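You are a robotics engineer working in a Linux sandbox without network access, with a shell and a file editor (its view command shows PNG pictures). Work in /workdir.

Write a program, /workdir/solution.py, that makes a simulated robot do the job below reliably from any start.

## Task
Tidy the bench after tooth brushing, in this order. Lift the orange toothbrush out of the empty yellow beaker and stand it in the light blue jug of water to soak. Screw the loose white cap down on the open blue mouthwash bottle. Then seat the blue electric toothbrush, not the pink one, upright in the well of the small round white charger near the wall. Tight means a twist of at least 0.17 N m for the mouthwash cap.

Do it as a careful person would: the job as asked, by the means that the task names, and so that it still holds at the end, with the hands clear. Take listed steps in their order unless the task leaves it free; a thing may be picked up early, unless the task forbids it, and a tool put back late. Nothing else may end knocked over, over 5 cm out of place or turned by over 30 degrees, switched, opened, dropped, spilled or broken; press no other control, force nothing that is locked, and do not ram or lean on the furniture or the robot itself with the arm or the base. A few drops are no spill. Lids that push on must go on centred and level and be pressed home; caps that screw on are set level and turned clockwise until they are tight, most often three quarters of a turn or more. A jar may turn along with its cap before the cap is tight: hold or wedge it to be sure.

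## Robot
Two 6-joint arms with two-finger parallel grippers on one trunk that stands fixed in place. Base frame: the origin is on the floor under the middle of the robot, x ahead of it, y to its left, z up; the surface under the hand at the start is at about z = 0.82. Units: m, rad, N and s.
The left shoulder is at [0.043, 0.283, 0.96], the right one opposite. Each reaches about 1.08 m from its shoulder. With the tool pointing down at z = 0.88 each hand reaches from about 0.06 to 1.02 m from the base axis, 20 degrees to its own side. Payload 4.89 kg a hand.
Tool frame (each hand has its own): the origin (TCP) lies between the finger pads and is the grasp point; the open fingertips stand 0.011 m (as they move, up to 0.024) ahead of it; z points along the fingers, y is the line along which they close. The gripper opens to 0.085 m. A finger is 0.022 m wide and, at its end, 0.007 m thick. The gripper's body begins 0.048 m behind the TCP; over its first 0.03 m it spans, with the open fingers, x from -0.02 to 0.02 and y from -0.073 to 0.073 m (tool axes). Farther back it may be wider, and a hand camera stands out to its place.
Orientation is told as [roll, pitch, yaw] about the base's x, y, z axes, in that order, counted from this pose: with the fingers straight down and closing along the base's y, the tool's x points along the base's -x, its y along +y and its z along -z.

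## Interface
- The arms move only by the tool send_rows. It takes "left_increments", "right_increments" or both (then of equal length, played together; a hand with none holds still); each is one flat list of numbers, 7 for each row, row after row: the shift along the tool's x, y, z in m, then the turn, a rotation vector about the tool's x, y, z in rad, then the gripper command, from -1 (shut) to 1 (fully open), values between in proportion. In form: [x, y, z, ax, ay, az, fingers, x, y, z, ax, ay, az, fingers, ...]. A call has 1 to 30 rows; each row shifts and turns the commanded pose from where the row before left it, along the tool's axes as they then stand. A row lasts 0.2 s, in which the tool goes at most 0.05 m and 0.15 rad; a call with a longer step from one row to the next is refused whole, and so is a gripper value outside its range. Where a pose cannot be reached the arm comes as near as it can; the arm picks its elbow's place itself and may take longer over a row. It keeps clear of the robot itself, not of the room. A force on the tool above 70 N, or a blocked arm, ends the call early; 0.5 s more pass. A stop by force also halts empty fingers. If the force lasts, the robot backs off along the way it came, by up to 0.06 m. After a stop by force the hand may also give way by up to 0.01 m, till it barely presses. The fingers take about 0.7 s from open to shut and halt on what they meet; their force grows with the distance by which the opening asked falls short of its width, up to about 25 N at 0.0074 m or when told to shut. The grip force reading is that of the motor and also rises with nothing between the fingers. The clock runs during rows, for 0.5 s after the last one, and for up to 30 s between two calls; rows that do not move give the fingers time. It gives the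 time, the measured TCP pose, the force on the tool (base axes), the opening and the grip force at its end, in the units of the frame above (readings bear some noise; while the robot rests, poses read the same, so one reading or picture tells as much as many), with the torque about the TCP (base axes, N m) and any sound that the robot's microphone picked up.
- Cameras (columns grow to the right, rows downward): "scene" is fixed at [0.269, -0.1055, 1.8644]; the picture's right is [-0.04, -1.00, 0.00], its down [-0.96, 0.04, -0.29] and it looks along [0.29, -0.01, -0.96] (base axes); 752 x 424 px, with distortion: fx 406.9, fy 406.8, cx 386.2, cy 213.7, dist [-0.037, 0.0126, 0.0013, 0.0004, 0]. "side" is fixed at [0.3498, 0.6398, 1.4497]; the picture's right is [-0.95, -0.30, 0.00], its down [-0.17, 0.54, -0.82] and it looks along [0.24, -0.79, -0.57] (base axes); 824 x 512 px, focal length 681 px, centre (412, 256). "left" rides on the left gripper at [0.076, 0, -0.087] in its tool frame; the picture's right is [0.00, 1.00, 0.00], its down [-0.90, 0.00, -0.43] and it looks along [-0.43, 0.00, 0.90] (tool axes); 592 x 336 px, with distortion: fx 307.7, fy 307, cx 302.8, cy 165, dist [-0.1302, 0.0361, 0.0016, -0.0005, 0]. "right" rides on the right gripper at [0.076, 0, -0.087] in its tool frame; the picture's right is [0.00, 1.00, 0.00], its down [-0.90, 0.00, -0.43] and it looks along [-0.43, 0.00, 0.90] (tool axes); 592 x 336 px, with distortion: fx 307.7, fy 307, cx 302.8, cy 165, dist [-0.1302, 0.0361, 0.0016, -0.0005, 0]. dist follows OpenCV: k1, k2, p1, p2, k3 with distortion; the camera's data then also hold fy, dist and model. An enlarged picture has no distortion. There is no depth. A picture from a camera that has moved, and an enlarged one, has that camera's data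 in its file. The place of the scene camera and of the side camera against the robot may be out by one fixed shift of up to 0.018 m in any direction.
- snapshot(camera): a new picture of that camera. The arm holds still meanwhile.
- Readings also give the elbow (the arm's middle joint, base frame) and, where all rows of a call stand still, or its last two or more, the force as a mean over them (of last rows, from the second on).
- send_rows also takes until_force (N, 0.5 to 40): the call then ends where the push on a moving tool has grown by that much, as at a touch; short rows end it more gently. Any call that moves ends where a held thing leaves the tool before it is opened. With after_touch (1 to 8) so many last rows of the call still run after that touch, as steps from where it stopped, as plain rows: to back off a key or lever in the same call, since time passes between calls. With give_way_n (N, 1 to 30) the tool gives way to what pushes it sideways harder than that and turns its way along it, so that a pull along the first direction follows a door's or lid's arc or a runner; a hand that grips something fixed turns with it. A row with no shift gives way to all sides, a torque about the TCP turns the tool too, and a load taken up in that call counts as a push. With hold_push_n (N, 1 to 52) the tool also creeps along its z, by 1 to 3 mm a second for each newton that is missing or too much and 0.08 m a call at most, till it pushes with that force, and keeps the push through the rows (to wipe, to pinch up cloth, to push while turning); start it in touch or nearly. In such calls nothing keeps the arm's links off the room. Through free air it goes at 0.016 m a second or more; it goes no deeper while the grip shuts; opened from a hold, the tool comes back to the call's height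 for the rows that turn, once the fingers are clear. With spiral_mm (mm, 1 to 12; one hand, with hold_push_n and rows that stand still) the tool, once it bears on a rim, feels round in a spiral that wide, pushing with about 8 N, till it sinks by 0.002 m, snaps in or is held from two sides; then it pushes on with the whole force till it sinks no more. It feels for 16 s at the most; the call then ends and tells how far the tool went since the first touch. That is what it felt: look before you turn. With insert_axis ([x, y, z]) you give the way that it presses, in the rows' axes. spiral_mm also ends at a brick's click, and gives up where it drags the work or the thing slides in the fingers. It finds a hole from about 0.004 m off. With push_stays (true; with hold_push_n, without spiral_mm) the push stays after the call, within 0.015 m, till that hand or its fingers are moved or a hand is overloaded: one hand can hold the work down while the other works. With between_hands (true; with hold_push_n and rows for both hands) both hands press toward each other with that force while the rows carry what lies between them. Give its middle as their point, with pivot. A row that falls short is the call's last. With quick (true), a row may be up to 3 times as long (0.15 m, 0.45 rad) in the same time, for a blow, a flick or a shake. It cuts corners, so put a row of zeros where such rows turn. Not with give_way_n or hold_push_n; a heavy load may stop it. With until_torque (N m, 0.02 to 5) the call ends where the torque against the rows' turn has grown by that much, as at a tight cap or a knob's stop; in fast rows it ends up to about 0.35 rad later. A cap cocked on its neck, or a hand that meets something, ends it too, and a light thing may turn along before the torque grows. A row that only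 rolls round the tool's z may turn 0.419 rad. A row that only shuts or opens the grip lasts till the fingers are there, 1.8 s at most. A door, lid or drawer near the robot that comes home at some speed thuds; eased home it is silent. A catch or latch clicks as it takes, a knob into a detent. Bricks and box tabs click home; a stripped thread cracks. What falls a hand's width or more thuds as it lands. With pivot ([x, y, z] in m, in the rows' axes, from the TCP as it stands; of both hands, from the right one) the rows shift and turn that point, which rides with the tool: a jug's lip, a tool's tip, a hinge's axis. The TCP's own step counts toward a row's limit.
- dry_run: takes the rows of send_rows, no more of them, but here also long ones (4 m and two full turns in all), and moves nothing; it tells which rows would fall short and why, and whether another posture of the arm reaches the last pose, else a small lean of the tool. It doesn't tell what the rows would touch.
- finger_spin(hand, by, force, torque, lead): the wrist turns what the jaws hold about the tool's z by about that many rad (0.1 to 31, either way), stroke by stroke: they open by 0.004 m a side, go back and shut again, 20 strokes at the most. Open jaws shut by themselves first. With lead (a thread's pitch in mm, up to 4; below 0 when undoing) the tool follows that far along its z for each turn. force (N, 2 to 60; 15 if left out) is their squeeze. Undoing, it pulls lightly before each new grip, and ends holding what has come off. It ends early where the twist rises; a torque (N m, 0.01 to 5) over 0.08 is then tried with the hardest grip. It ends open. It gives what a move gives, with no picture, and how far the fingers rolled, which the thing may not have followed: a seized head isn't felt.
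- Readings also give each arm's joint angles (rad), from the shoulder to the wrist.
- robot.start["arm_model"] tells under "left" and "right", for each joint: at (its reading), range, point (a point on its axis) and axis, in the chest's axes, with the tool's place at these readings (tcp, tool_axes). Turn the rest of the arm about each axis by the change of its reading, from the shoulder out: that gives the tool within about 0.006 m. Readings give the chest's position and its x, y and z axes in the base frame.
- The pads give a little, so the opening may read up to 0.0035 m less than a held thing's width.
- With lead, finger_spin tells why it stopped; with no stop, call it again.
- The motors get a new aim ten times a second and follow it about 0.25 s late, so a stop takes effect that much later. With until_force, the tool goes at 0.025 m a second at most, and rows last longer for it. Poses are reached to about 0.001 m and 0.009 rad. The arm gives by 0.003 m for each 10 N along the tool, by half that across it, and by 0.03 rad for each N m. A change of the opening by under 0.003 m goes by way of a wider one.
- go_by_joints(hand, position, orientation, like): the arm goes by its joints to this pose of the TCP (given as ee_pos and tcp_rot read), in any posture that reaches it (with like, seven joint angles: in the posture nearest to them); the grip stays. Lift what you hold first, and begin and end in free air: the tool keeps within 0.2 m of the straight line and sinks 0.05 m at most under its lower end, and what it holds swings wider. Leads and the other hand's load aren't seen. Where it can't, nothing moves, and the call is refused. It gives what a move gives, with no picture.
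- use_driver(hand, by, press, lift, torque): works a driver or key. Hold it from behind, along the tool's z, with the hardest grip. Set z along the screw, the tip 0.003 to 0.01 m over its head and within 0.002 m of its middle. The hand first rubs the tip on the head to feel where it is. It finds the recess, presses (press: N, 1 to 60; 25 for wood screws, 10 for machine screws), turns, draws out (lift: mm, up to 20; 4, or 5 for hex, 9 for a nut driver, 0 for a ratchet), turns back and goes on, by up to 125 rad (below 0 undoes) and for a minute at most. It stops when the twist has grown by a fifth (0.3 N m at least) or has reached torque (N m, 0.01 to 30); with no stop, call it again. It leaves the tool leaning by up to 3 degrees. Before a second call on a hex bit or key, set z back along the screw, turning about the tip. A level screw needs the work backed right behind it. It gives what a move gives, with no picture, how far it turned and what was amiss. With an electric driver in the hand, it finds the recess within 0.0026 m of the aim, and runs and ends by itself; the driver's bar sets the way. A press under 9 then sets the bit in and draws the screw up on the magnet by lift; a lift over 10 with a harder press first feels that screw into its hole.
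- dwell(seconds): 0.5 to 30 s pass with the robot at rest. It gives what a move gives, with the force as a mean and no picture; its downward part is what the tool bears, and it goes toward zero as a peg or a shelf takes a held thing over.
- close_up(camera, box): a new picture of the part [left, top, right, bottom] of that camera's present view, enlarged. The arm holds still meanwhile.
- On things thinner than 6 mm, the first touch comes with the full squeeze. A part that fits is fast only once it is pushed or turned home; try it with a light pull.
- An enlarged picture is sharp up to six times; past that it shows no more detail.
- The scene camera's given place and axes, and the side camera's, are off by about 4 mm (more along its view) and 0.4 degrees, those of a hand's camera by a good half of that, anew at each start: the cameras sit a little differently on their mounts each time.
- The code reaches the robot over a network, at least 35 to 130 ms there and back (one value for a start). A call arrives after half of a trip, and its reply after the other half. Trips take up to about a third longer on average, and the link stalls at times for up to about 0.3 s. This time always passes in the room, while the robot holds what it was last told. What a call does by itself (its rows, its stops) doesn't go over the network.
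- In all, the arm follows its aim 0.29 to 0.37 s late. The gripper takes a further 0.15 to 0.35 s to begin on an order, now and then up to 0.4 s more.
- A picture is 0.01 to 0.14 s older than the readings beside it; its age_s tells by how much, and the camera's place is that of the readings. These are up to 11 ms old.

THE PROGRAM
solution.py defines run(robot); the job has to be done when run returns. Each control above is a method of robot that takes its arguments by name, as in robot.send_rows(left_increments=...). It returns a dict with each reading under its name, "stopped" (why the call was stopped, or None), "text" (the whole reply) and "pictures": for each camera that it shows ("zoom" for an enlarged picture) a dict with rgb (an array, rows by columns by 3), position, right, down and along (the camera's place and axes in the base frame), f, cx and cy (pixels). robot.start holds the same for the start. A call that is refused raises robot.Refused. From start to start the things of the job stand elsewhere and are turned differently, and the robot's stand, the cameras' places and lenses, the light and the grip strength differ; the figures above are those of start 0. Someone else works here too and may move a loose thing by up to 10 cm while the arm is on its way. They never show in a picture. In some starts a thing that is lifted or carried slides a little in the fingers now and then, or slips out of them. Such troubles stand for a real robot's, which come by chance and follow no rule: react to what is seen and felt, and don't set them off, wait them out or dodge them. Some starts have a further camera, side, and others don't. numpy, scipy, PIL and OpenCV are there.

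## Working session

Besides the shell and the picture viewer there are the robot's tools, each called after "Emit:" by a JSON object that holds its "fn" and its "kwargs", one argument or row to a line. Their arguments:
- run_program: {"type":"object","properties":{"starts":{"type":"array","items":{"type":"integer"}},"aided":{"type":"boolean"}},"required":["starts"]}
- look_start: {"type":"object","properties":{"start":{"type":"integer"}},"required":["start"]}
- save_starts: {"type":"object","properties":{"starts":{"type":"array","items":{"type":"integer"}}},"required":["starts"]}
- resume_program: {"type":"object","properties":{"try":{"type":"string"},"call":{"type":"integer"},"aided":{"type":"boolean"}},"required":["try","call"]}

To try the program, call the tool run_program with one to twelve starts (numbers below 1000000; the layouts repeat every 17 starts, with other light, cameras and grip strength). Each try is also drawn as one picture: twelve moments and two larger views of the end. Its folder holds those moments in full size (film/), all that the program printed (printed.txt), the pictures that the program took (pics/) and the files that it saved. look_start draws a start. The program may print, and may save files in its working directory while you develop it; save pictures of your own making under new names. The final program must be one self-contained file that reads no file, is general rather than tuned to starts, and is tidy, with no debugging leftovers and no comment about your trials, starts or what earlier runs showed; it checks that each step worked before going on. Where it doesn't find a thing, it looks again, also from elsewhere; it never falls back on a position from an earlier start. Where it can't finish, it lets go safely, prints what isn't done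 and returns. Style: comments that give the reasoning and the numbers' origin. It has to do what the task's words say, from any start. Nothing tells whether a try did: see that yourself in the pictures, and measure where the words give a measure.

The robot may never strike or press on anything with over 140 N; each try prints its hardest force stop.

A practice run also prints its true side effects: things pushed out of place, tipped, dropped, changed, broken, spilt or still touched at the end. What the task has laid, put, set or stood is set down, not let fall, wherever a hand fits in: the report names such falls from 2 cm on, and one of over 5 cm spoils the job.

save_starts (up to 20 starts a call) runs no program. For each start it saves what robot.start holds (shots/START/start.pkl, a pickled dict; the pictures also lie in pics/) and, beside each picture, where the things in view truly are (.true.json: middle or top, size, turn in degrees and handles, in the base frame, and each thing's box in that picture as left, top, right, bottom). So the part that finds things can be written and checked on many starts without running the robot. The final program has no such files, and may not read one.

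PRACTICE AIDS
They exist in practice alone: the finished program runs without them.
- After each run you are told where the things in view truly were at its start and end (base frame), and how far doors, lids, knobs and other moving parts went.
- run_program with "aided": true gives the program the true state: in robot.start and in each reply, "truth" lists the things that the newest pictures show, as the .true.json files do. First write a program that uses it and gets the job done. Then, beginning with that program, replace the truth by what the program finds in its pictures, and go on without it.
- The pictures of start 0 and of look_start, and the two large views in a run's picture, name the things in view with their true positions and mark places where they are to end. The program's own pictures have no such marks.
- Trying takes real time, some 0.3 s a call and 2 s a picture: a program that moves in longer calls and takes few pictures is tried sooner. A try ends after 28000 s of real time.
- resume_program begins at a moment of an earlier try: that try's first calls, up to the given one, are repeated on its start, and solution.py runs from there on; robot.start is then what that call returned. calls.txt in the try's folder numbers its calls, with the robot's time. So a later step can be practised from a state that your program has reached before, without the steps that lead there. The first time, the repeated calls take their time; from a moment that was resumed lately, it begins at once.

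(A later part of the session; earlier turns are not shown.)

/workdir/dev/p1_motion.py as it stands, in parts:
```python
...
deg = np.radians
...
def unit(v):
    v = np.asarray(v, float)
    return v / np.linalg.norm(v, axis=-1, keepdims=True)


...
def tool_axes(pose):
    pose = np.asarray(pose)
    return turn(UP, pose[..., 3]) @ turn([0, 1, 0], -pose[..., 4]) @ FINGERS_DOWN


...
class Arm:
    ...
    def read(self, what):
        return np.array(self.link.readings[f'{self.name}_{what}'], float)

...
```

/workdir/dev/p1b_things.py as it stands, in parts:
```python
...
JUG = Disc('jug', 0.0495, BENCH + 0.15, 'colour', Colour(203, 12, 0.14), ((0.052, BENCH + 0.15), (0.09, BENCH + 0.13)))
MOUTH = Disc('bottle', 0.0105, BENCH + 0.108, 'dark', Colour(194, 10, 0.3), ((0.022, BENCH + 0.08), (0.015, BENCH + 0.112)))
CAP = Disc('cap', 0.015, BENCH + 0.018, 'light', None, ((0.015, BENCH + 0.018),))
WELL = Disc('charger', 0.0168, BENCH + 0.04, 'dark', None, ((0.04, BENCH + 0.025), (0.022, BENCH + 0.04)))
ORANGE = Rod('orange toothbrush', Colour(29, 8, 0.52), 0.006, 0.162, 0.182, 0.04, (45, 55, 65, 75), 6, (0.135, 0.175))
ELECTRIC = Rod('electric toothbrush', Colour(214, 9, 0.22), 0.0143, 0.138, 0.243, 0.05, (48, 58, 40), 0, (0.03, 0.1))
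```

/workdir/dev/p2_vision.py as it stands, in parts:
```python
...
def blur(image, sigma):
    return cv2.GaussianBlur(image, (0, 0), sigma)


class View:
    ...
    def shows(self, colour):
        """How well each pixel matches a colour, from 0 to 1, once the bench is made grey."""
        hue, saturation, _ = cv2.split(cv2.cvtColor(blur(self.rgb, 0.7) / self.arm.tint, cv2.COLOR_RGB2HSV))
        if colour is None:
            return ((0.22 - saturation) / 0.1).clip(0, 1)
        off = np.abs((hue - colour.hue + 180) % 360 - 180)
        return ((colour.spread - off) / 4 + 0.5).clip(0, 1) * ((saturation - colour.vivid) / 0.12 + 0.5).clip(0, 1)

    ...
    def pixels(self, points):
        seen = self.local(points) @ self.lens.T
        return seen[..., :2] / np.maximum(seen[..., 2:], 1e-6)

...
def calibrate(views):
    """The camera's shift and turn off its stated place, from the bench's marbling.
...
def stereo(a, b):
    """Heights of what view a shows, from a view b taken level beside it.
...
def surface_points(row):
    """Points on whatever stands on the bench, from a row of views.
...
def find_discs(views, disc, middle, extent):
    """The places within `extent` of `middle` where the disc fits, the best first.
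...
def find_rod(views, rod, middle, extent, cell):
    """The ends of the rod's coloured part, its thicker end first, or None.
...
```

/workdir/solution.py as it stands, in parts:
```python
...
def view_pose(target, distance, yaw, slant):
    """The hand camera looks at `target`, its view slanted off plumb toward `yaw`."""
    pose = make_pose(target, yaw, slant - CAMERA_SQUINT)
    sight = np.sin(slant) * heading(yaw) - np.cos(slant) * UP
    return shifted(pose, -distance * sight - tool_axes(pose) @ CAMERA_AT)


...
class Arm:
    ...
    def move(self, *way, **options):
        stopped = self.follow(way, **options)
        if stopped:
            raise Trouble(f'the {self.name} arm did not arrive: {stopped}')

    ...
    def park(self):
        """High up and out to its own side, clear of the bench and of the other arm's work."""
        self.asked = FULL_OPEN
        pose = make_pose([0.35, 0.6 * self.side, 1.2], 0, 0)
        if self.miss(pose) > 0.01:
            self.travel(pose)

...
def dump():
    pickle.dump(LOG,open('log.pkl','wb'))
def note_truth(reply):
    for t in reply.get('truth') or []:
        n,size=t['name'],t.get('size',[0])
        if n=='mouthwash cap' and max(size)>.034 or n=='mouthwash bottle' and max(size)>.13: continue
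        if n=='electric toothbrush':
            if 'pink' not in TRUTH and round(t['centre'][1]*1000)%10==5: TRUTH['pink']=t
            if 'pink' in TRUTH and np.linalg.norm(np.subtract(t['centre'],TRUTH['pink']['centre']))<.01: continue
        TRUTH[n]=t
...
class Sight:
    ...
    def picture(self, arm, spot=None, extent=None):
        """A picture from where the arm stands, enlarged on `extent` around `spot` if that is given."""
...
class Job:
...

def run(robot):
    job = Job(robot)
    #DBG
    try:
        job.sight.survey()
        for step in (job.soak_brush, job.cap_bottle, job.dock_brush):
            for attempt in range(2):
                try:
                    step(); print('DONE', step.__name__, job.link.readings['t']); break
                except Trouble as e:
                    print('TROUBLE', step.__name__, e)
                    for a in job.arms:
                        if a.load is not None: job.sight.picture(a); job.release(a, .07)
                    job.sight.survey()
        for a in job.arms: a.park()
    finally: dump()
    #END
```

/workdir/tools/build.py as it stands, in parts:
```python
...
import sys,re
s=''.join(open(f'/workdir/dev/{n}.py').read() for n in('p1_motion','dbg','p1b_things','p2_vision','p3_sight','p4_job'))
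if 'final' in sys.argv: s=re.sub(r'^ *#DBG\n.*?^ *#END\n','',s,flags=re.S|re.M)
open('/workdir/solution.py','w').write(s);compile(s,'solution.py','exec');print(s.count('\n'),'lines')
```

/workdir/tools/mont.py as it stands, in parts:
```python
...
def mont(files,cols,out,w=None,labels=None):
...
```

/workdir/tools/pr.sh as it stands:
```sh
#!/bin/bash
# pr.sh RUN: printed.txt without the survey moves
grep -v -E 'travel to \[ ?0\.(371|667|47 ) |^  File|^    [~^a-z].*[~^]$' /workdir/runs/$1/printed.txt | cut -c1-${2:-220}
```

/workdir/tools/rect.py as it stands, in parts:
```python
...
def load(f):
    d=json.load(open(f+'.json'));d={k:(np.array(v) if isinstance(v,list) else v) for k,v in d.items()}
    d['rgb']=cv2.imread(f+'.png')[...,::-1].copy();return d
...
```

```bash
cd /workdir && tools/pr.sh 010_start0 | grep -v -E '^   rod|survey (cap|charger|jug|bottle)' | head -130
```

```text
   left travel to [0.35 0.6  1.2 ] [0. 0.] gap 0.092 legs 1 t 0.0
   right travel to [ 0.35 -0.6   1.2 ] [0. 0.] gap 0.086 legs 1 t 35.6
   calibrate 903 [ 1.9  1.5 -2.5  2.7  2.3  6.9] 0.06
   left travel to [0.35 0.6  1.2 ] [0. 0.] gap 0.087 legs 1 t 84.0
   calibrate 1388 [ 0.3 -0.  -1.2 -1.5  0.5  2.8] 0.1
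  survey orange toothbrush [([0.45, -0.053, 0.911], None)] ([0.45, -0.072, 0.918], -90.0, 0)
  survey electric toothbrush [([0.719, 0.2, 0.9], None)] ([0.72, 0.2, 0.941], -90.0, 0)
  wall 1.0446879268442069
   right travel to [ 0.421 -0.4    1.16 ] [-45. -12.] gap 0.093 legs 1 t 87.2
     fit jug [ 0.4332 -0.4119  0.0522] on 80 of 89
   right travel to [ 0.418 -0.412  1.16 ] [  0. -12.] gap 0.093 legs 1 t 119.5
     fit jug [ 0.4329 -0.4118  0.0522] on 87 of 88
  disc jug right [ 0.433  -0.4119  0.9699] miss 0.14 ([0.433, -0.412, 0.824], -67.0, None)
   right travel to [0.43  0.024 1.085] [-75.   9.] gap 0.093 legs 1 t 125.4
   right travel to [ 0.53  -0.053  1.085] [-180.    9.] gap 0.093 legs 1 t 128.8
  rod orange toothbrush [ 0.4531 -0.1647  0.9003] [0.4518 0.0169 0.9125] mid [ 0.4525 -0.0739  0.9064] ([0.45, -0.072, 0.918], -90.0, 0)
    grip [ 90. -41.] 0.012 stand 0.022
    grip [ 90. -31.] 0.013 stand 0.017
    grip [ 90. -21.] 0.014 stand 0.012
    grip [ 90. -11.] 0.015 stand 0.006
   right travel to [0.452 0.042 0.962] [ 90. -41.] gap 0.032 legs 1 t 138.1
     still_there [1. 0.]
  probe taken believed mid [ 0.4525 -0.0739  0.9064] true ([0.451, -0.072, 0.918], -90.0, 0) in tool [0.0568 0.0006 0.0483] w 0.0117
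  probe lifted believed mid [ 0.4541 -0.074   0.9516] true ([0.453, -0.072, 0.963], -90.0, 0) in tool [0.0565 0.0002 0.0484] w 0.0117
   right travel to [0.453 0.002 1.2  ] [90. 39.] gap 0.01 legs 1 t 153.7
   right travel to [ 0.358 -0.619  1.25 ] [90. 39.] gap 0.081 legs 1 t 158.0
     fit jug [ 0.433  -0.4112  0.0522] on 59 of 69
  glance jug [ 0.433  -0.4112  0.9699] [ 0.433  -0.4119  0.9699] ([0.433, -0.412, 0.824], -67.0, None)
   right travel to [ 0.421 -0.414  1.158] [-172.   39.] gap 0.019 legs 4 t 165.3
  probe over believed mid [ 0.4237 -0.4137  1.0731] true ([0.435, -0.413, 1.071], 5.0, 81) in tool [ 0.0607 -0.0002  0.0528] w 0.0117
   stopped: stopped in row 29 (right hand): the force on the tool changed by as much as was asked; the commanded pose now lies on the row's line, as far along as 
  probe down believed mid [ 0.4235 -0.413   0.9194] true ([0.435, -0.412, 0.915], 10.0, 81) in tool [ 0.0623 -0.0004  0.0543] w 0.0111
  short by 0.004971185899811714
  end ([0.426, -0.412, 0.909], 9.0, 63) ([0.433, -0.412, 0.824], -67.0, None)
DONE soak_brush 201.6
   right travel to [ 0.35 -0.6   1.2 ] [0. 0.] gap 0.013 legs 1 t 201.6
   left travel to [0.519 0.096 1.041] [ 0. -1.] gap 0.065 legs 1 t 207.4
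     fit bottle [0.5356 0.0963 0.0108] on 90 of 90
   left travel to [0.531 0.112 1.041] [-75.  -1.] gap 0.042 legs 1 t 211.4
     fit bottle [0.5358 0.0966 0.0108] on 86 of 90
  disc bottle left [0.5358 0.0963 0.9275] miss 0.01 ([0.536, 0.096, 0.874], -167.0, 0)
  hold left 4 [0.5272 0.1013 0.873 ] [-30.  58.] [0.5087 0.1434 0.873 ] [-45.  58.] first -180.0 time 78.5
   left travel to [0.483 0.127 0.905] [-30.  58.] gap 0.042 legs 3 t 214.8
     still_there [0.88 0.  ]
   stopped: stopped in row 5 (left hand): the force on the tool changed by as much as was asked; the commanded pose now lies on the row's line, as far along as th
   right travel to [0.503 0.14  1.04 ] [ 0. -1.] gap 0.052 legs 1 t 258.0
     fit bottle [0.5174 0.1376 0.0109] on 45 of 45
   right travel to [0.513 0.153 1.04 ] [-75.  -1.] gap 0.05 legs 1 t 263.1
     fit bottle [0.5182 0.1356 0.0108] on 37 of 56
     fit bottle [0.5181 0.1358 0.0108] on 34 of 56
   right travel to [0.533 0.142 1.04 ] [-165.   -1.] gap 0.042 legs 1 t 266.6
   right travel to [0.526 0.124 1.04 ] [120.  -1.] gap 0.044 legs 1 t 276.4
     fit bottle [0.5138 0.1452 0.0106] on 18 of 40
TROUBLE cap_bottle the bottle is not to be seen
   left travel to [0.35 0.6  1.2 ] [0. 0.] gap 0.015 legs 3 t 284.2
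   right travel to [ 0.35 -0.6   1.2 ] [0. 0.] gap 0.087 legs 1 t 322.7
   left travel to [0.35 0.6  1.2 ] [0. 0.] gap 0.087 legs 1 t 363.4
  survey orange toothbrush [] ([0.426, -0.412, 0.909], 9.0, 63)
  survey electric toothbrush [([0.719, 0.2, 0.899], None)] ([0.72, 0.2, 0.941], -90.0, 0)
  wall 1.044193383313506
   left travel to [0.5   0.137 1.041] [ 0. -1.] gap 0.071 legs 1 t 366.7
     fit bottle [0.5163 0.1376 0.0109] on 90 of 90
   left travel to [0.512 0.153 1.041] [-75.  -1.] gap 0.055 legs 1 t 400.2
     fit bottle [0.5165 0.1378 0.0108] on 45 of 80
  disc bottle left [0.5166 0.1376 0.9274] miss 0.02 ([0.517, 0.137, 0.874], 177.0, 0)
  hold left 1 [0.5095 0.1447 0.873 ] [-45.  58.] [0.5095 0.1447 0.873 ] [-45.  58.] first -180.0 time 293.0
   left travel to [0.474 0.181 0.905] [-45.  58.] gap 0.044 legs 3 t 403.6
     still_there [0.87 0.  ]
   right travel to [0.5   0.138 1.04 ] [ 0. -1.] gap 0.05 legs 1 t 441.6
     fit bottle [0.5193 0.1395 0.0109] on 47 of 47
   right travel to [0.515 0.124 1.04 ] [75. -1.] gap 0.043 legs 1 t 446.8
   right travel to [0.533 0.131 1.04 ] [150.  -1.] gap 0.041 legs 1 t 450.3
   right travel to [0.527 0.154 1.04 ] [-120.   -1.] gap 0.041 legs 1 t 454.0
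TROUBLE cap_bottle the bottle is not to be seen
   left travel to [0.35 0.6  1.2 ] [0. 0.] gap 0.009 legs 3 t 467.5
   right travel to [ 0.35 -0.6   1.2 ] [0. 0.] gap 0.087 legs 1 t 505.9
   left travel to [0.35 0.6  1.2 ] [0. 0.] gap 0.086 legs 1 t 548.9
  survey orange toothbrush [] ([0.426, -0.412, 0.909], 9.0, 63)
  survey electric toothbrush [([0.719, 0.201, 0.9], None)] ([0.72, 0.2, 0.941], -90.0, 0)
  wall 1.045038550364662
   left travel to [0.803 0.096 1.103] [75. -1.] gap 0.032 legs 1 t 552.1
     fit charger [0.8232 0.1678 0.0177] on 63 of 90
   left travel to [0.823 0.242 1.103] [-90.  -1.] gap 0.038 legs 1 t 586.7
     fit charger [0.8228 0.1666 0.0177] on 66 of 90
  disc charger left [0.8229 0.1672 0.8615] miss 0.1 ([0.823, 0.167, 0.834], -73.0, None)
   left travel to [0.719 0.28  1.074] [-90.   9.] gap 0.037 legs 1 t 592.6
   left travel to [0.642 0.221 1.074] [-15.   9.] gap 0.053 legs 1 t 594.5
   left travel to [0.719 0.121 1.074] [90.  9.] gap 0.034 legs 3 t 598.0
  rod electric toothbrush [0.7134 0.2031 0.82  ] [0.7134 0.2031 1.063 ] mid [0.7134 0.2031 0.9415] ([0.72, 0.2, 0.941], -90.0, 0)
    grip [-112.   48.] 0.025 stand 0.031
    grip [-112.   58.] 0.025 stand 0.032
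    grip [-112.   40.] 0.025 stand 0.029
   left travel to [0.733 0.25  1.004] [-112.   48.] gap 0.034 legs 3 t 603.4
     still_there [0.95 0.09]
     fit_rod [3.9727 8.6013 0.4277 6.4063] on 62 of 73
  probe taken believed mid [0.7134 0.2031 0.9415] true ([0.713, 0.202, 0.942], -90.0, 3) in tool [0.0114 0.0003 0.0196] w 0.0269
     fit_rod [3.6018 8.1701 0.3474 6.8367] on 62 of 76
  probe lifted believed mid [0.7136 0.2056 0.984 ] true ([0.713, 0.205, 0.985], -90.0, 4) in tool [ 0.0113 -0.0001  0.019 ] w 0.0269
   left travel to [0.731 0.298 1.061] [-75.  48.] gap 0.008 legs 3 t 622.1
     fit charger [0.8231 0.1667 0.0177] on 84 of 90
  glance charger [0.8231 0.1667 0.8615] [0.8229 0.1672 0.8615] ([0.823, 0.167, 0.834], -73.0, None)
TROUBLE dock_brush the left arm has no clear place to go
   left travel to [0.35 0.6  1.2 ] [0. 0.] gap 0.093 legs 1 t 631.2
   right travel to [ 0.35 -0.6   1.2 ] [0. 0.] gap 0.086 legs 1 t 665.7
   left travel to [0.35 0.6  1.2 ] [0. 0.] gap 0.087 legs 1 t 710.7
  survey orange toothbrush [] ([0.426, -0.412, 0.909], 9.0, 63)
  survey electric toothbrush [([0.712, 0.207, 0.84], None)] ([0.699, 0.162, 0.835], -19.0, 90)
  wall 1.0429248093058583
   left travel to [0.811 0.149 0.984] [60. -1.] gap 0.017 legs 1 t 713.9
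     fit charger [0.8232 0.1679 0.0177] on 62 of 90
   left travel to [0.823 0.242 1.103] [-90.  -1.] gap 0.031 legs 3 t 748.2
     fit charger [0.823  0.1668 0.0177] on 61 of 90
  disc charger left [0.823  0.1674 0.8613] miss 0.05 ([0.823, 0.167, 0.834], -73.0, None)
   left travel to [0.665 0.22  1.025] [-15.  -1.] gap 0.035 legs 1 t 754.8
   left travel to [0.763 0.259 1.08 ] [-135.   -1.] gap 0.041 legs 1 t 758.3
   left travel to [0.792 0.127 1.064] [135.   9.] gap 0.01 legs 3 t 763.0
  rod electric toothbrush [0.7184 0.2219 0.82  ] [0.7184 0.2219 1.063 ] mid [0.7184 0.2219 0.9415] ([0.699, 0.162, 0.835], -19.0, 90)
    grip [-105.   48.] 0.045 stand 0.03
    grip [-105.   58.] 0.043 stand 0.03
    grip [-112.   40.] 0.046 stand 0.029
   left travel to [0.731 0.271 1.004] [-105.   48.] gap -0.003 legs None t 774.1
TROUBLE dock_brush there is no clear way for the left arm
   left travel to [0.35 0.6  1.2 ] [0. 0.] gap -0.006 legs None t 774.1
Traceback (most recent call last):
<run_path>.Trouble: there is no clear way for the left arm
```

```bash
cd /workdir && tools/pr.sh 010_start7 | grep -v -E 'survey (cap|charger|jug|bottle)' | head -70
```

```text
   left travel to [0.35 0.6  1.2 ] [0. 0.] gap 0.086 legs 1 t 0.0
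   right travel to [ 0.35 -0.6   1.2 ] [0. 0.] gap 0.087 legs 1 t 35.9
   calibrate 949 [ 2.2 -0.1 -3.8  0.4 -2.  -2.5] 0.13
   left travel to [0.35 0.6  1.2 ] [0. 0.] gap 0.087 legs 1 t 84.9
   calibrate 1310 [ 0.6 -0.1  2.9  2.7 -2.6 -0.6] 0.05
   rod orange toothbrush 824 [[0.4959, 0.0147, 0.9233], [0.5025, -0.1207, 0.9044]] len 0.137 std [0.0348 0.0247 0.0028] skew 0.041
  survey orange toothbrush [([0.499, -0.053, 0.914], None)] ([0.5, -0.072, 0.918], -90.0, 0)
   rod electric toothbrush 1128 [[0.7679, 0.1986, 0.9802], [0.7711, 0.2008, 0.8199]] len 0.16 std [0.043  0.0077 0.0057] skew 0.001
  survey electric toothbrush [([0.769, 0.2, 0.9], None)] ([0.77, 0.2, 0.941], -90.0, 0)
  wall 1.0986350948893346
   right travel to [ 0.502 -0.418  1.154] [-120.   -1.] gap 0.093 legs 1 t 88.1
     fit jug [ 0.4807 -0.4605  0.0526] on 84 of 89
   right travel to [ 0.485 -0.446  1.16 ] [-105.  -12.] gap 0.093 legs 1 t 122.4
     fit jug [ 0.4807 -0.4608  0.0524] on 88 of 89
  disc jug right [ 0.4806 -0.461   0.969 ] miss 0.09 ([0.481, -0.46, 0.824], 149.0, None)
   right travel to [0.52  0.024 1.088] [-105.    9.] gap 0.093 legs 1 t 124.2
   right travel to [ 0.43  -0.013  1.088] [-30.   9.] gap 0.093 legs 1 t 127.9
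   right travel to [ 0.443 -0.109  1.088] [45.  9.] gap 0.093 legs 1 t 131.3
   rod orange toothbrush 2308 [[0.4998, 0.017, 0.9149], [0.4998, -0.1329, 0.9126]] len 0.15 std [0.0368 0.0076 0.0026] skew 0.043
  rod orange toothbrush [ 0.4998 -0.1649  0.9121] [0.4998 0.017  0.9149] mid [ 0.4998 -0.0739  0.9135] ([0.5, -0.072, 0.918], -90.0, 0)
    grip [ 90. -44.] 0.012 stand 0.019
    grip [ 90. -34.] 0.012 stand 0.016
    grip [ 90. -24.] 0.013 stand 0.011
    grip [ 90. -14.] 0.014 stand 0.006
   right travel to [0.5   0.044 0.963] [ 90. -44.] gap 0.036 legs 1 t 134.8
     still_there [1. 0.]
  probe taken believed mid [ 0.4998 -0.0739  0.9135] true ([0.5, -0.072, 0.918], -90.0, 0) in tool [0.0515 0.0002 0.054 ] w 0.012
  probe lifted believed mid [ 0.4998 -0.0748  0.9585] true ([0.5, -0.073, 0.963], -91.0, 1) in tool [0.0516 0.0002 0.0541] w 0.012
   right travel to [0.5   0.002 1.2  ] [90. 39.] gap 0.012 legs 1 t 150.0
   right travel to [ 0.622 -0.292  1.209] [-150.   39.] gap 0.093 legs 1 t 154.5
     fit jug [ 0.4799 -0.4611  0.0528] on 62 of 78
  glance jug [ 0.4799 -0.4611  0.969 ] [ 0.4806 -0.461   0.969 ] ([0.481, -0.46, 0.824], 149.0, None)
   right travel to [ 0.487 -0.452  1.156] [60. 39.] gap 0.019 legs 1 t 166.9
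  probe over believed mid [ 0.4861 -0.4522  1.0716] true ([0.484, -0.456, 1.074], -123.0, 83) in tool [0.0517 0.0004 0.054 ] w 0.012
   stopped: stopped in row 4 (right hand): the force on the tool changed by as much as was asked; the commanded pose now lies on the row's line, as far along as t
  probe down believed mid [ 0.4846 -0.4531  0.9126] true ([0.483, -0.457, 0.915], -122.0, 83) in tool [ 0.0516 -0.0002  0.0541] w 0.012
  short by -0.0008904725510024969
  end ([0.484, -0.454, 0.908], -121.0, 63) ([0.481, -0.46, 0.824], 149.0, None)
DONE soak_brush 198.5
   right travel to [ 0.35 -0.6   1.2 ] [0. 0.] gap 0.007 legs 1 t 198.5
   left travel to [0.558 0.277 1.041] [ 0. -1.] gap 0.07 legs 1 t 201.6
     fit bottle [0.5749 0.2765 0.0109] on 89 of 90
   left travel to [0.571 0.292 1.041] [-75.  -1.] gap 0.064 legs 1 t 205.0
     fit bottle [0.5743 0.2766 0.0109] on 86 of 90
  disc bottle left [0.5744 0.2767 0.9286] miss 0.22 ([0.574, 0.277, 0.874], 30.0, 0)
TROUBLE cap_bottle there is no room to hold the bottle and turn its cap
   left travel to [0.35 0.6  1.2 ] [0. 0.] gap 0.064 legs 1 t 208.5
   right travel to [ 0.35 -0.6   1.2 ] [0. 0.] gap 0.086 legs 1 t 272.8
   left travel to [0.35 0.6  1.2 ] [0. 0.] gap 0.086 legs 1 t 316.7
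   rod orange toothbrush 59 [[0.5058, -0.415, 0.9905], [0.4974, -0.436, 0.9452]] len 0.051 std [0.0133 0.0036 0.0018] skew 0.002
  survey orange toothbrush [([0.502, -0.426, 0.968], None)] ([0.484, -0.454, 0.908], -121.0, 63)
   rod electric toothbrush 1136 [[0.7681, 0.1987, 0.9801], [0.7706, 0.2007, 0.8199]] len 0.16 std [0.0433 0.0076 0.0057] skew -0.0
  survey electric toothbrush [([0.769, 0.2, 0.9], None)] ([0.77, 0.2, 0.941], -90.0, 0)
  wall 1.1004613351206025
   left travel to [0.558 0.277 1.041] [ 0. -1.] gap 0.061 legs 1 t 320.0
     fit bottle [0.575  0.2764 0.0109] on 89 of 90
   left travel to [0.571 0.261 1.041] [75. -1.] gap 0.032 legs 1 t 353.1
     fit bottle [0.5748 0.2768 0.0109] on 85 of 90
  disc bottle left [0.5747 0.2765 0.9287] miss 0.02 ([0.574, 0.277, 0.874], 30.0, 0)
TROUBLE cap_bottle there is no room to hold the bottle and turn its cap
   left travel to [0.35 0.6  1.2 ] [0. 0.] gap 0.032 legs 1 t 356.5
   right travel to [ 0.35 -0.6   1.2 ] [0. 0.] gap 0.086 legs 1 t 420.8
   left travel to [0.35 0.6  1.2 ] [0. 0.] gap 0.086 legs 1 t 461.1
   rod orange toothbrush 61 [[0.4972, -0.435, 0.9478], [0.5061, -0.4148, 0.9909]] len 0.048 std [0.0128 0.0037 0.0018] skew 0.001
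  survey orange toothbrush [] ([0.484, -0.454, 0.908], -121.0, 63)
   rod electric toothbrush 1128 [[0.7683, 0.1987, 0.9801], [0.7707, 0.2006, 0.8199]] len 0.16 std [0.0431 0.0076 0.0057] skew -0.0
  survey electric toothbrush [([0.769, 0.2, 0.9], None)] ([0.77, 0.2, 0.941], -90.0, 0)
  wall 1.1209143459440982
   left travel to [0.926 0.163 1.013] [-15.  18.] gap 0.005 legs 1 t 464.4
     fit charger [1.03   0.135  0.0179] on 83 of 90
```

```bash
cd /workdir && cat > tools/lg.py <<'E'
"""lg.py RUN PATTERN [COLS WIDTH]: montage of logged pictures whose callers match"""
import sys,pickle,re,numpy as np
sys.path.insert(0,'/workdir/tools');from mont import mont
ims=[];labs=[]
for run in sys.argv[1].split(','):
    log=pickle.load(open(f'/workdir/runs/{run}/log.pkl','rb'))
    for i,e in enumerate(log):
        if 'picture' in e and re.search(sys.argv[2],f"#{i} "+' '.join(e['by'])):
            ims.append(np.ascontiguousarray(np.asarray(e['picture']['rgb'])[...,2::-1]));labs.append(f"{run[-7:]} #{i} {e['arm'][0]} {e['by'][-1]} t{e['t']:.0f}")
print(len(ims));mont(ims[:24],int(sys.argv[3]) if len(sys.argv)>3 else 3,'/workdir/m.png',int(sys.argv[4]) if len(sys.argv)>4 else 520,labs)
E
python3 tools/lg.py 010_start9,010_start4 probe 3 520; nproc; uptime; du -sh runs
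```

```text
10
2
 21:40:40 up  2:36,  0 users,  load average: 0.12, 0.31, 0.98
873M	runs
```

View /workdir/m.png

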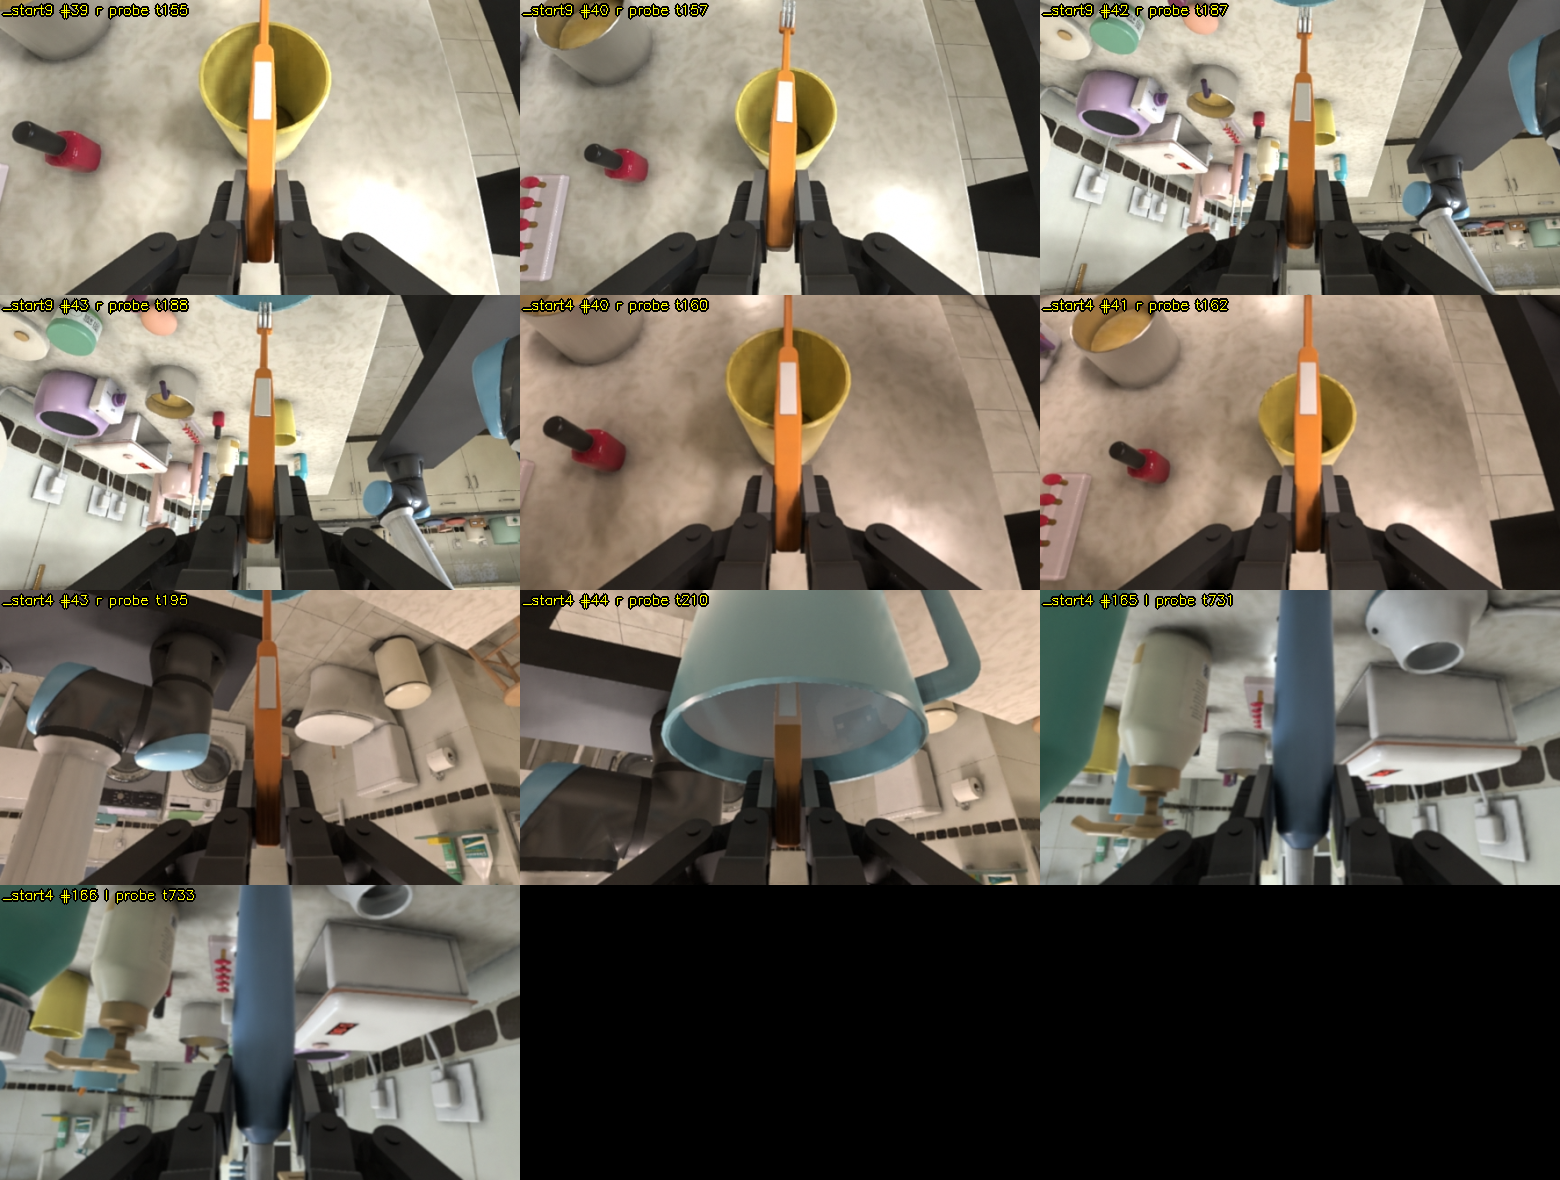

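```bash
cd /workdir && df -h . | tail -1; cat > /tmp/t2.py <<'E'
exec(open('/workdir/tools/off2.py').read())
job,log=load('010_start9');L,R=job.arms
t=time.time();V=[view_of(job,e) for e in log[:32]];print('views',time.time()-t)
def T(n,f):
    t=time.process_time();r=f();print(n,round(time.process_time()-t,2));return r
T('cal',lambda:calibrate(V[:7][1::2]+V[14:16]))
T('pts',lambda:surface_points(V[:7]))
T('pts',lambda:surface_points(V[7:14]))
T('stereo',lambda:stereo(V[7],V[8]))
whole = np.array([0.65, 0.0]), (0.45, 0.7)
for d in (JUG,MOUTH,CAP,WELL): T(d.name,lambda:find_discs(V,d,*whole))
T('rod',lambda:find_rod(V,ORANGE,*whole,.004))
T('shows',lambda:[v.shows(ORANGE.colour) for v in V])
print(cv2.getNumThreads())
E
python3 /tmp/t2.py
```

```text
/dev/vda        252G  2.3G   79G   3% /
views 0.9421629905700684
   calibrate 1100 [ 2.7  0.1  2.8 -3.9 -1.4  0. ] 0.06
cal 1.26
pts 5.61
pts 5.93
stereo 0.41
jug 1.02
bottle 3.37
cap 1.9
charger 1.62
   rod orange toothbrush 290 [[0.4819, -0.0069, 0.9546], [0.5171, -0.0122, 0.8837]] len 0.079 std [0.0183 0.0121 0.0019] skew -0.004
rod 8.43
shows 0.45
2
```

```bash
cd /workdir && cat > /tmp/t3.py <<'E'
exec(open('/workdir/tools/off2.py').read())
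sys.path.insert(0,'/workdir/tools');from mont import mont
def shift_in_hand(before, now, rod, foot, top):
    axis = unit(foot - top)
    across = before.frame()[1][:, 0]
    grip = foot - rod.grip * axis
    strip = (np.linspace(foot, top, 120)[:, None] + np.outer(np.linspace(-1.6, 1.6, 25) * rod.radius, across)).reshape(-1, 3)
    def sample(image, points):
        return ndimage.map_coordinates(image, before.pixels(points).T[::-1], order=1, cval=np.nan)
    wanted, image = sample(blur(before.shows(rod.colour), 1.5), strip), blur(now.shows(rod.colour), 1.5)
    frame = np.array([axis, np.cross(axis, across), across])
    def moved(points, change):
        return grip + change[:3] @ frame + Rotation.from_rotvec(change[3:] @ frame[1:]).apply(points - grip)
    def misfit(change):
        return np.r_[np.nan_to_num(sample(image, moved(strip, change)) - wanted), change / [.02, .01, .002, .02, .5] * .3]
    starts = [np.array([slide, 0, 0, 0, swing]) for slide in np.arange(-0.02, 0.021, 0.005) for swing in deg(np.arange(-40, 41, 4))]
    best = min(starts, key=lambda c: np.nanmean((sample(image, moved(strip, c)) - wanted) ** 2))
    fit = least_squares(misfit, best, x_scale=[.001] * 3 + [.01] * 2, diff_step=None, loss='soft_l1', f_scale=.2)
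    print('   start',best,'fit',fit.x[:3]*1000,np.degrees(fit.x[3:]),'rms',np.sqrt(np.mean(fit.fun**2)).round(3))
    return moved(np.array([foot, top]), fit.x)
ims=[]
for run in ('010_start9','010_start0','010_start4','010_start7'):
    job,log=load(run)
    P=[e for e in log if 'picture' in e and e['by'][-1]=='probe']
    for arm,rod,n in (('right',ORANGE,'toothbrush'),('left',ELECTRIC,'electric toothbrush')):
        es=[e for e in P if e['arm']==arm]
        if not es: continue
        c=np.array(es[0]['truth'][n]['centre']);v0=view_of(job,es[0])
        if rod is ORANGE: foot,top=c+[0,-.091,-.004],c+[0,.091,-.004]
        else: foot,top=c-[0,0,.1215],c+[0,0,.1215]
        for e in es[1:]:
            t=time.process_time();f,tp=shift_in_hand(v0,view_of(job,e),rod,foot,top)
            tool=lambda p,e:(p-e['pose'][:3])@tool_axes(e['pose'])
            print(run,arm,'est d',(tool((f+tp)/2,es[0])-tool((foot+top)/2,es[0]))*1000,'true d',(tool(np.array(e['truth'][n]['centre']),e)-tool(c,es[0]))*1000,'foot',(f-foot)*1000,round(time.process_time()-t,2))
        for e in (es[0],es[-1]):
            v=view_of(job,e);m=(v.shows(rod.colour)*255).astype(np.uint8);ims.append(np.hstack([v.rgb[:,220:380,::-1].astype(np.uint8),cv2.cvtColor(m[:,220:380],cv2.COLOR_GRAY2BGR)]))
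mont(ims,4,'/workdir/m.png',320)
E
python3 /tmp/t3.py
```

```text
   start [ 0.005   0.      0.      0.     -0.2793] fit [ 5.2651 -6.4299  0.5267] [  0.5388 -21.3526] rms 0.113
010_start9 right est d [-12.8757   1.1028  14.5447] true d [-13.7893   1.0631  17.182 ] foot [ -1.8564   5.8683 -52.5533] 0.42
   start [ 0.01    0.      0.      0.     -0.4189] fit [ 6.2572 -8.6862  0.8052] [ -0.335  -24.3353] rms 0.128
010_start9 right est d [-13.9882   0.3101  15.0784] true d [-15.379    0.2248  18.6783] foot [  0.3222   8.1495 -58.0612] 0.39
   start [ 0.01    0.      0.      0.     -0.4189] fit [ 6.2694 -9.3199  0.8131] [ -0.3095 -24.8288] rms 0.131
010_start9 right est d [-14.1133   0.3484  14.8576] true d [-15.4384  -0.6944  18.5661] foot [  0.2525   8.7174 -58.6965] 0.44
   start [0. 0. 0. 0. 0.] fit [ 0.  0. -0.] [-0. -0.] rms 0.077
010_start0 right est d [0. 0. 0.] true d [-0.214  -0.3763  0.1069] foot [0. 0. 0.] 0.27
   start [0.005 0.    0.    0.    0.   ] fit [ 9.402  10.6049 -0.0293] [-0.939   3.5005] rms 0.135
010_start0 right est d [ 2.8972 -1.1057 10.8105] true d [ 3.9245 -0.1351  4.5429] foot [ 2.6807 -9.0779 -0.7195] 0.43
   start [ 0.015   0.      0.      0.     -0.6283] fit [18.967   5.7402 -0.0354] [ -0.8805 -37.493 ] rms 0.29
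010_start0 right est d [-28.8122  -0.8895  39.8148] true d [ 5.4982 -1.2028  6.0675] foot [   2.0769   14.5182 -104.3493] 0.36
   start [0. 0. 0. 0. 0.] fit [0. 0. 0.] [0. 0.] rms 0.051
010_start0 left est d [0. 0. 0.] true d [-0.121  -0.246  -0.6431] foot [0. 0. 0.] 0.27
   start [0. 0. 0. 0. 0.] fit [0. 0. 0.] [0. 0.] rms 0.075
010_start4 right est d [0. 0. 0.] true d [-0.4447  0.0006  0.5498] foot [0. 0. 0.] 0.21
   start [0. 0. 0. 0. 0.] fit [0. 0. 0.] [0. 0.] rms 0.143
010_start4 right est d [0. 0. 0.] true d [0.2484 0.1178 0.4433] foot [0. 0. 0.] 0.23
   start [ 0.      0.      0.      0.     -0.4887] fit [ 5.1866 20.3016  0.0721] [  0.2731 -22.0891] rms 0.289
010_start4 right est d [-34.4482   0.3706  31.9763] true d [ 0.6908 -0.5942  0.0572] foot [ -0.7829   6.706  -81.2225] 0.43
   start [0. 0. 0. 0. 0.] fit [0. 0. 0.] [0. 0.] rms 0.06
010_start4 left est d [0. 0. 0.] true d [-0.8479 -0.3366  0.3933] foot [0. 0. 0.] 0.23
   start [0. 0. 0. 0. 0.] fit [0. 0. 0.] [0. 0.] rms 0.086
010_start7 right est d [0. 0. 0.] true d [ 0.0575 -0.0843  0.089 ] foot [0. 0. 0.] 0.28
   start [0. 0. 0. 0. 0.] fit [ 0. -0. -0.] [-0. -0.] rms 0.208
010_start7 right est d [0. 0. 0.] true d [0.1295 0.3916 0.0078] foot [0. 0. 0.] 0.29
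   start [ 0.01    0.      0.      0.     -0.6981] fit [13.6325 -3.273   0.1871] [ -0.852  -47.0025] rms 0.311
010_start7 right est d [-40.2951  -0.3032  28.7004] true d [ 0.032  -0.232   0.0869] foot [   0.7568   37.8938 -115.2129] 0.72
```

View /workdir/m.png

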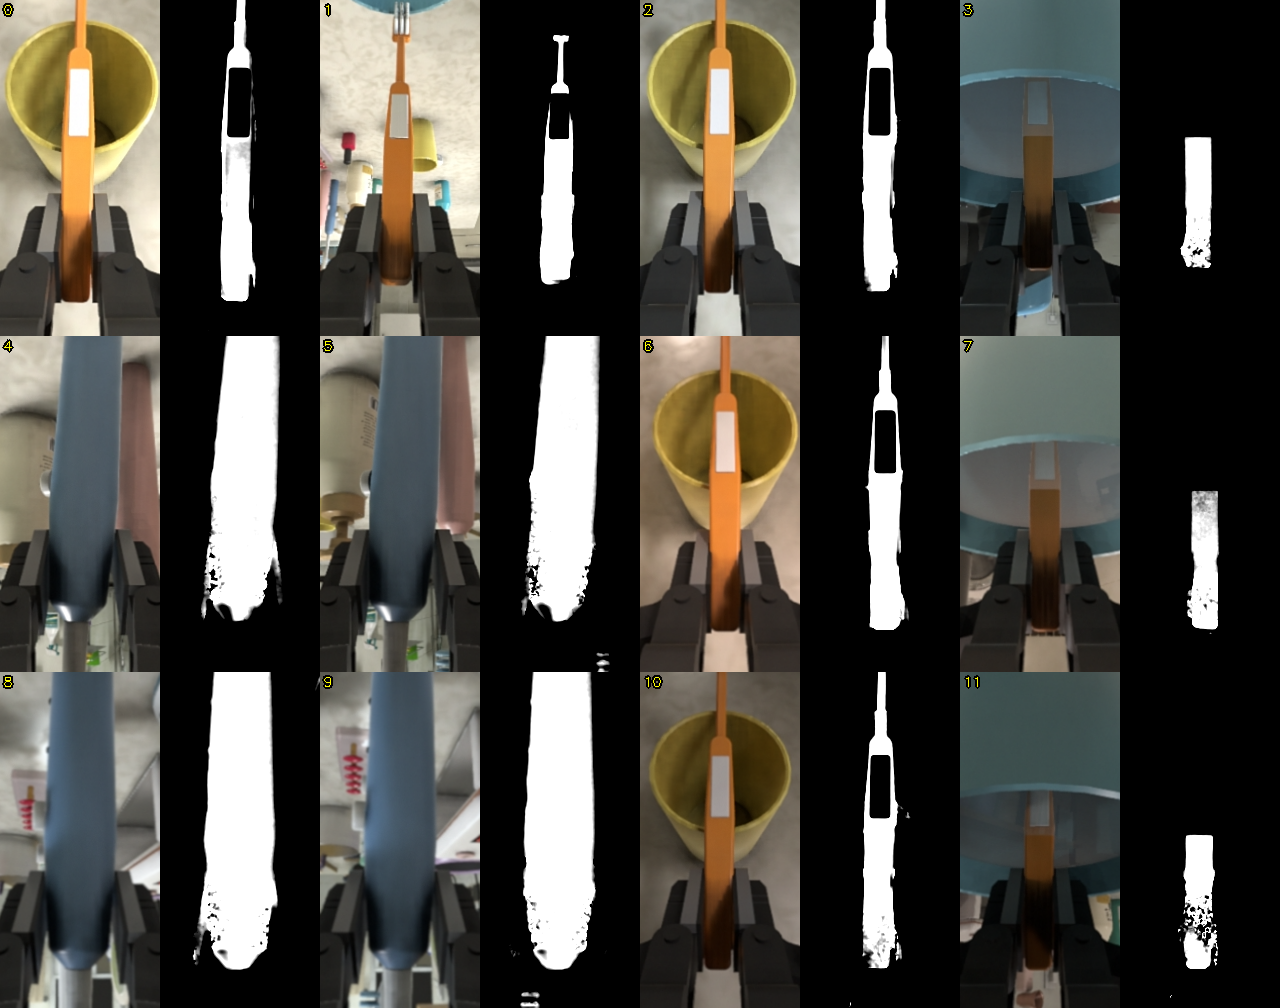

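```bash
cd /workdir
python3 - <<'E'
s=''.join(open(f'/workdir/dev/{n}.py').read() for n in('p1_motion','dbg','p1b_things','p2_vision','p3_sight','p4_job'))
s=s[:s.index('def run(robot):')]+'''
def run(robot):
    job=Job(robot);self=job.sight
    note_truth(robot.start)
    self.arms[0].park()
    for arm in self.arms[::-1]:
        def shot(x, y, z, yaw, slant):
            arm.move(view_pose(np.array([x, y * arm.side, z]), 0, deg(yaw), deg(slant)))
            return self.picture(arm)
        stations = np.arange(0.48, -0.01, -0.08)
        front = [shot(0.3, y, 1.33, 0, 22) for y in stations]
        back = [shot(0.58, y, 1.33, 0, 33) for y in stations[::-1]]
        turned = [shot(0.45, y, 1.28, yaw * arm.side, 15) for y, yaw in ((0.4, -70), (0.15, 70))]
        arm.park()
    dump()
'''
open('/workdir/solution.py','w').write(s)
E
ls runs
```

```text
002_start9
003_start9
004_start9
005_start4
005_start9
006_start9
007_start26
007_start9
008_start0
008_start15
008_start4
009_start9
010_start0
010_start4
010_start7
010_start9
```

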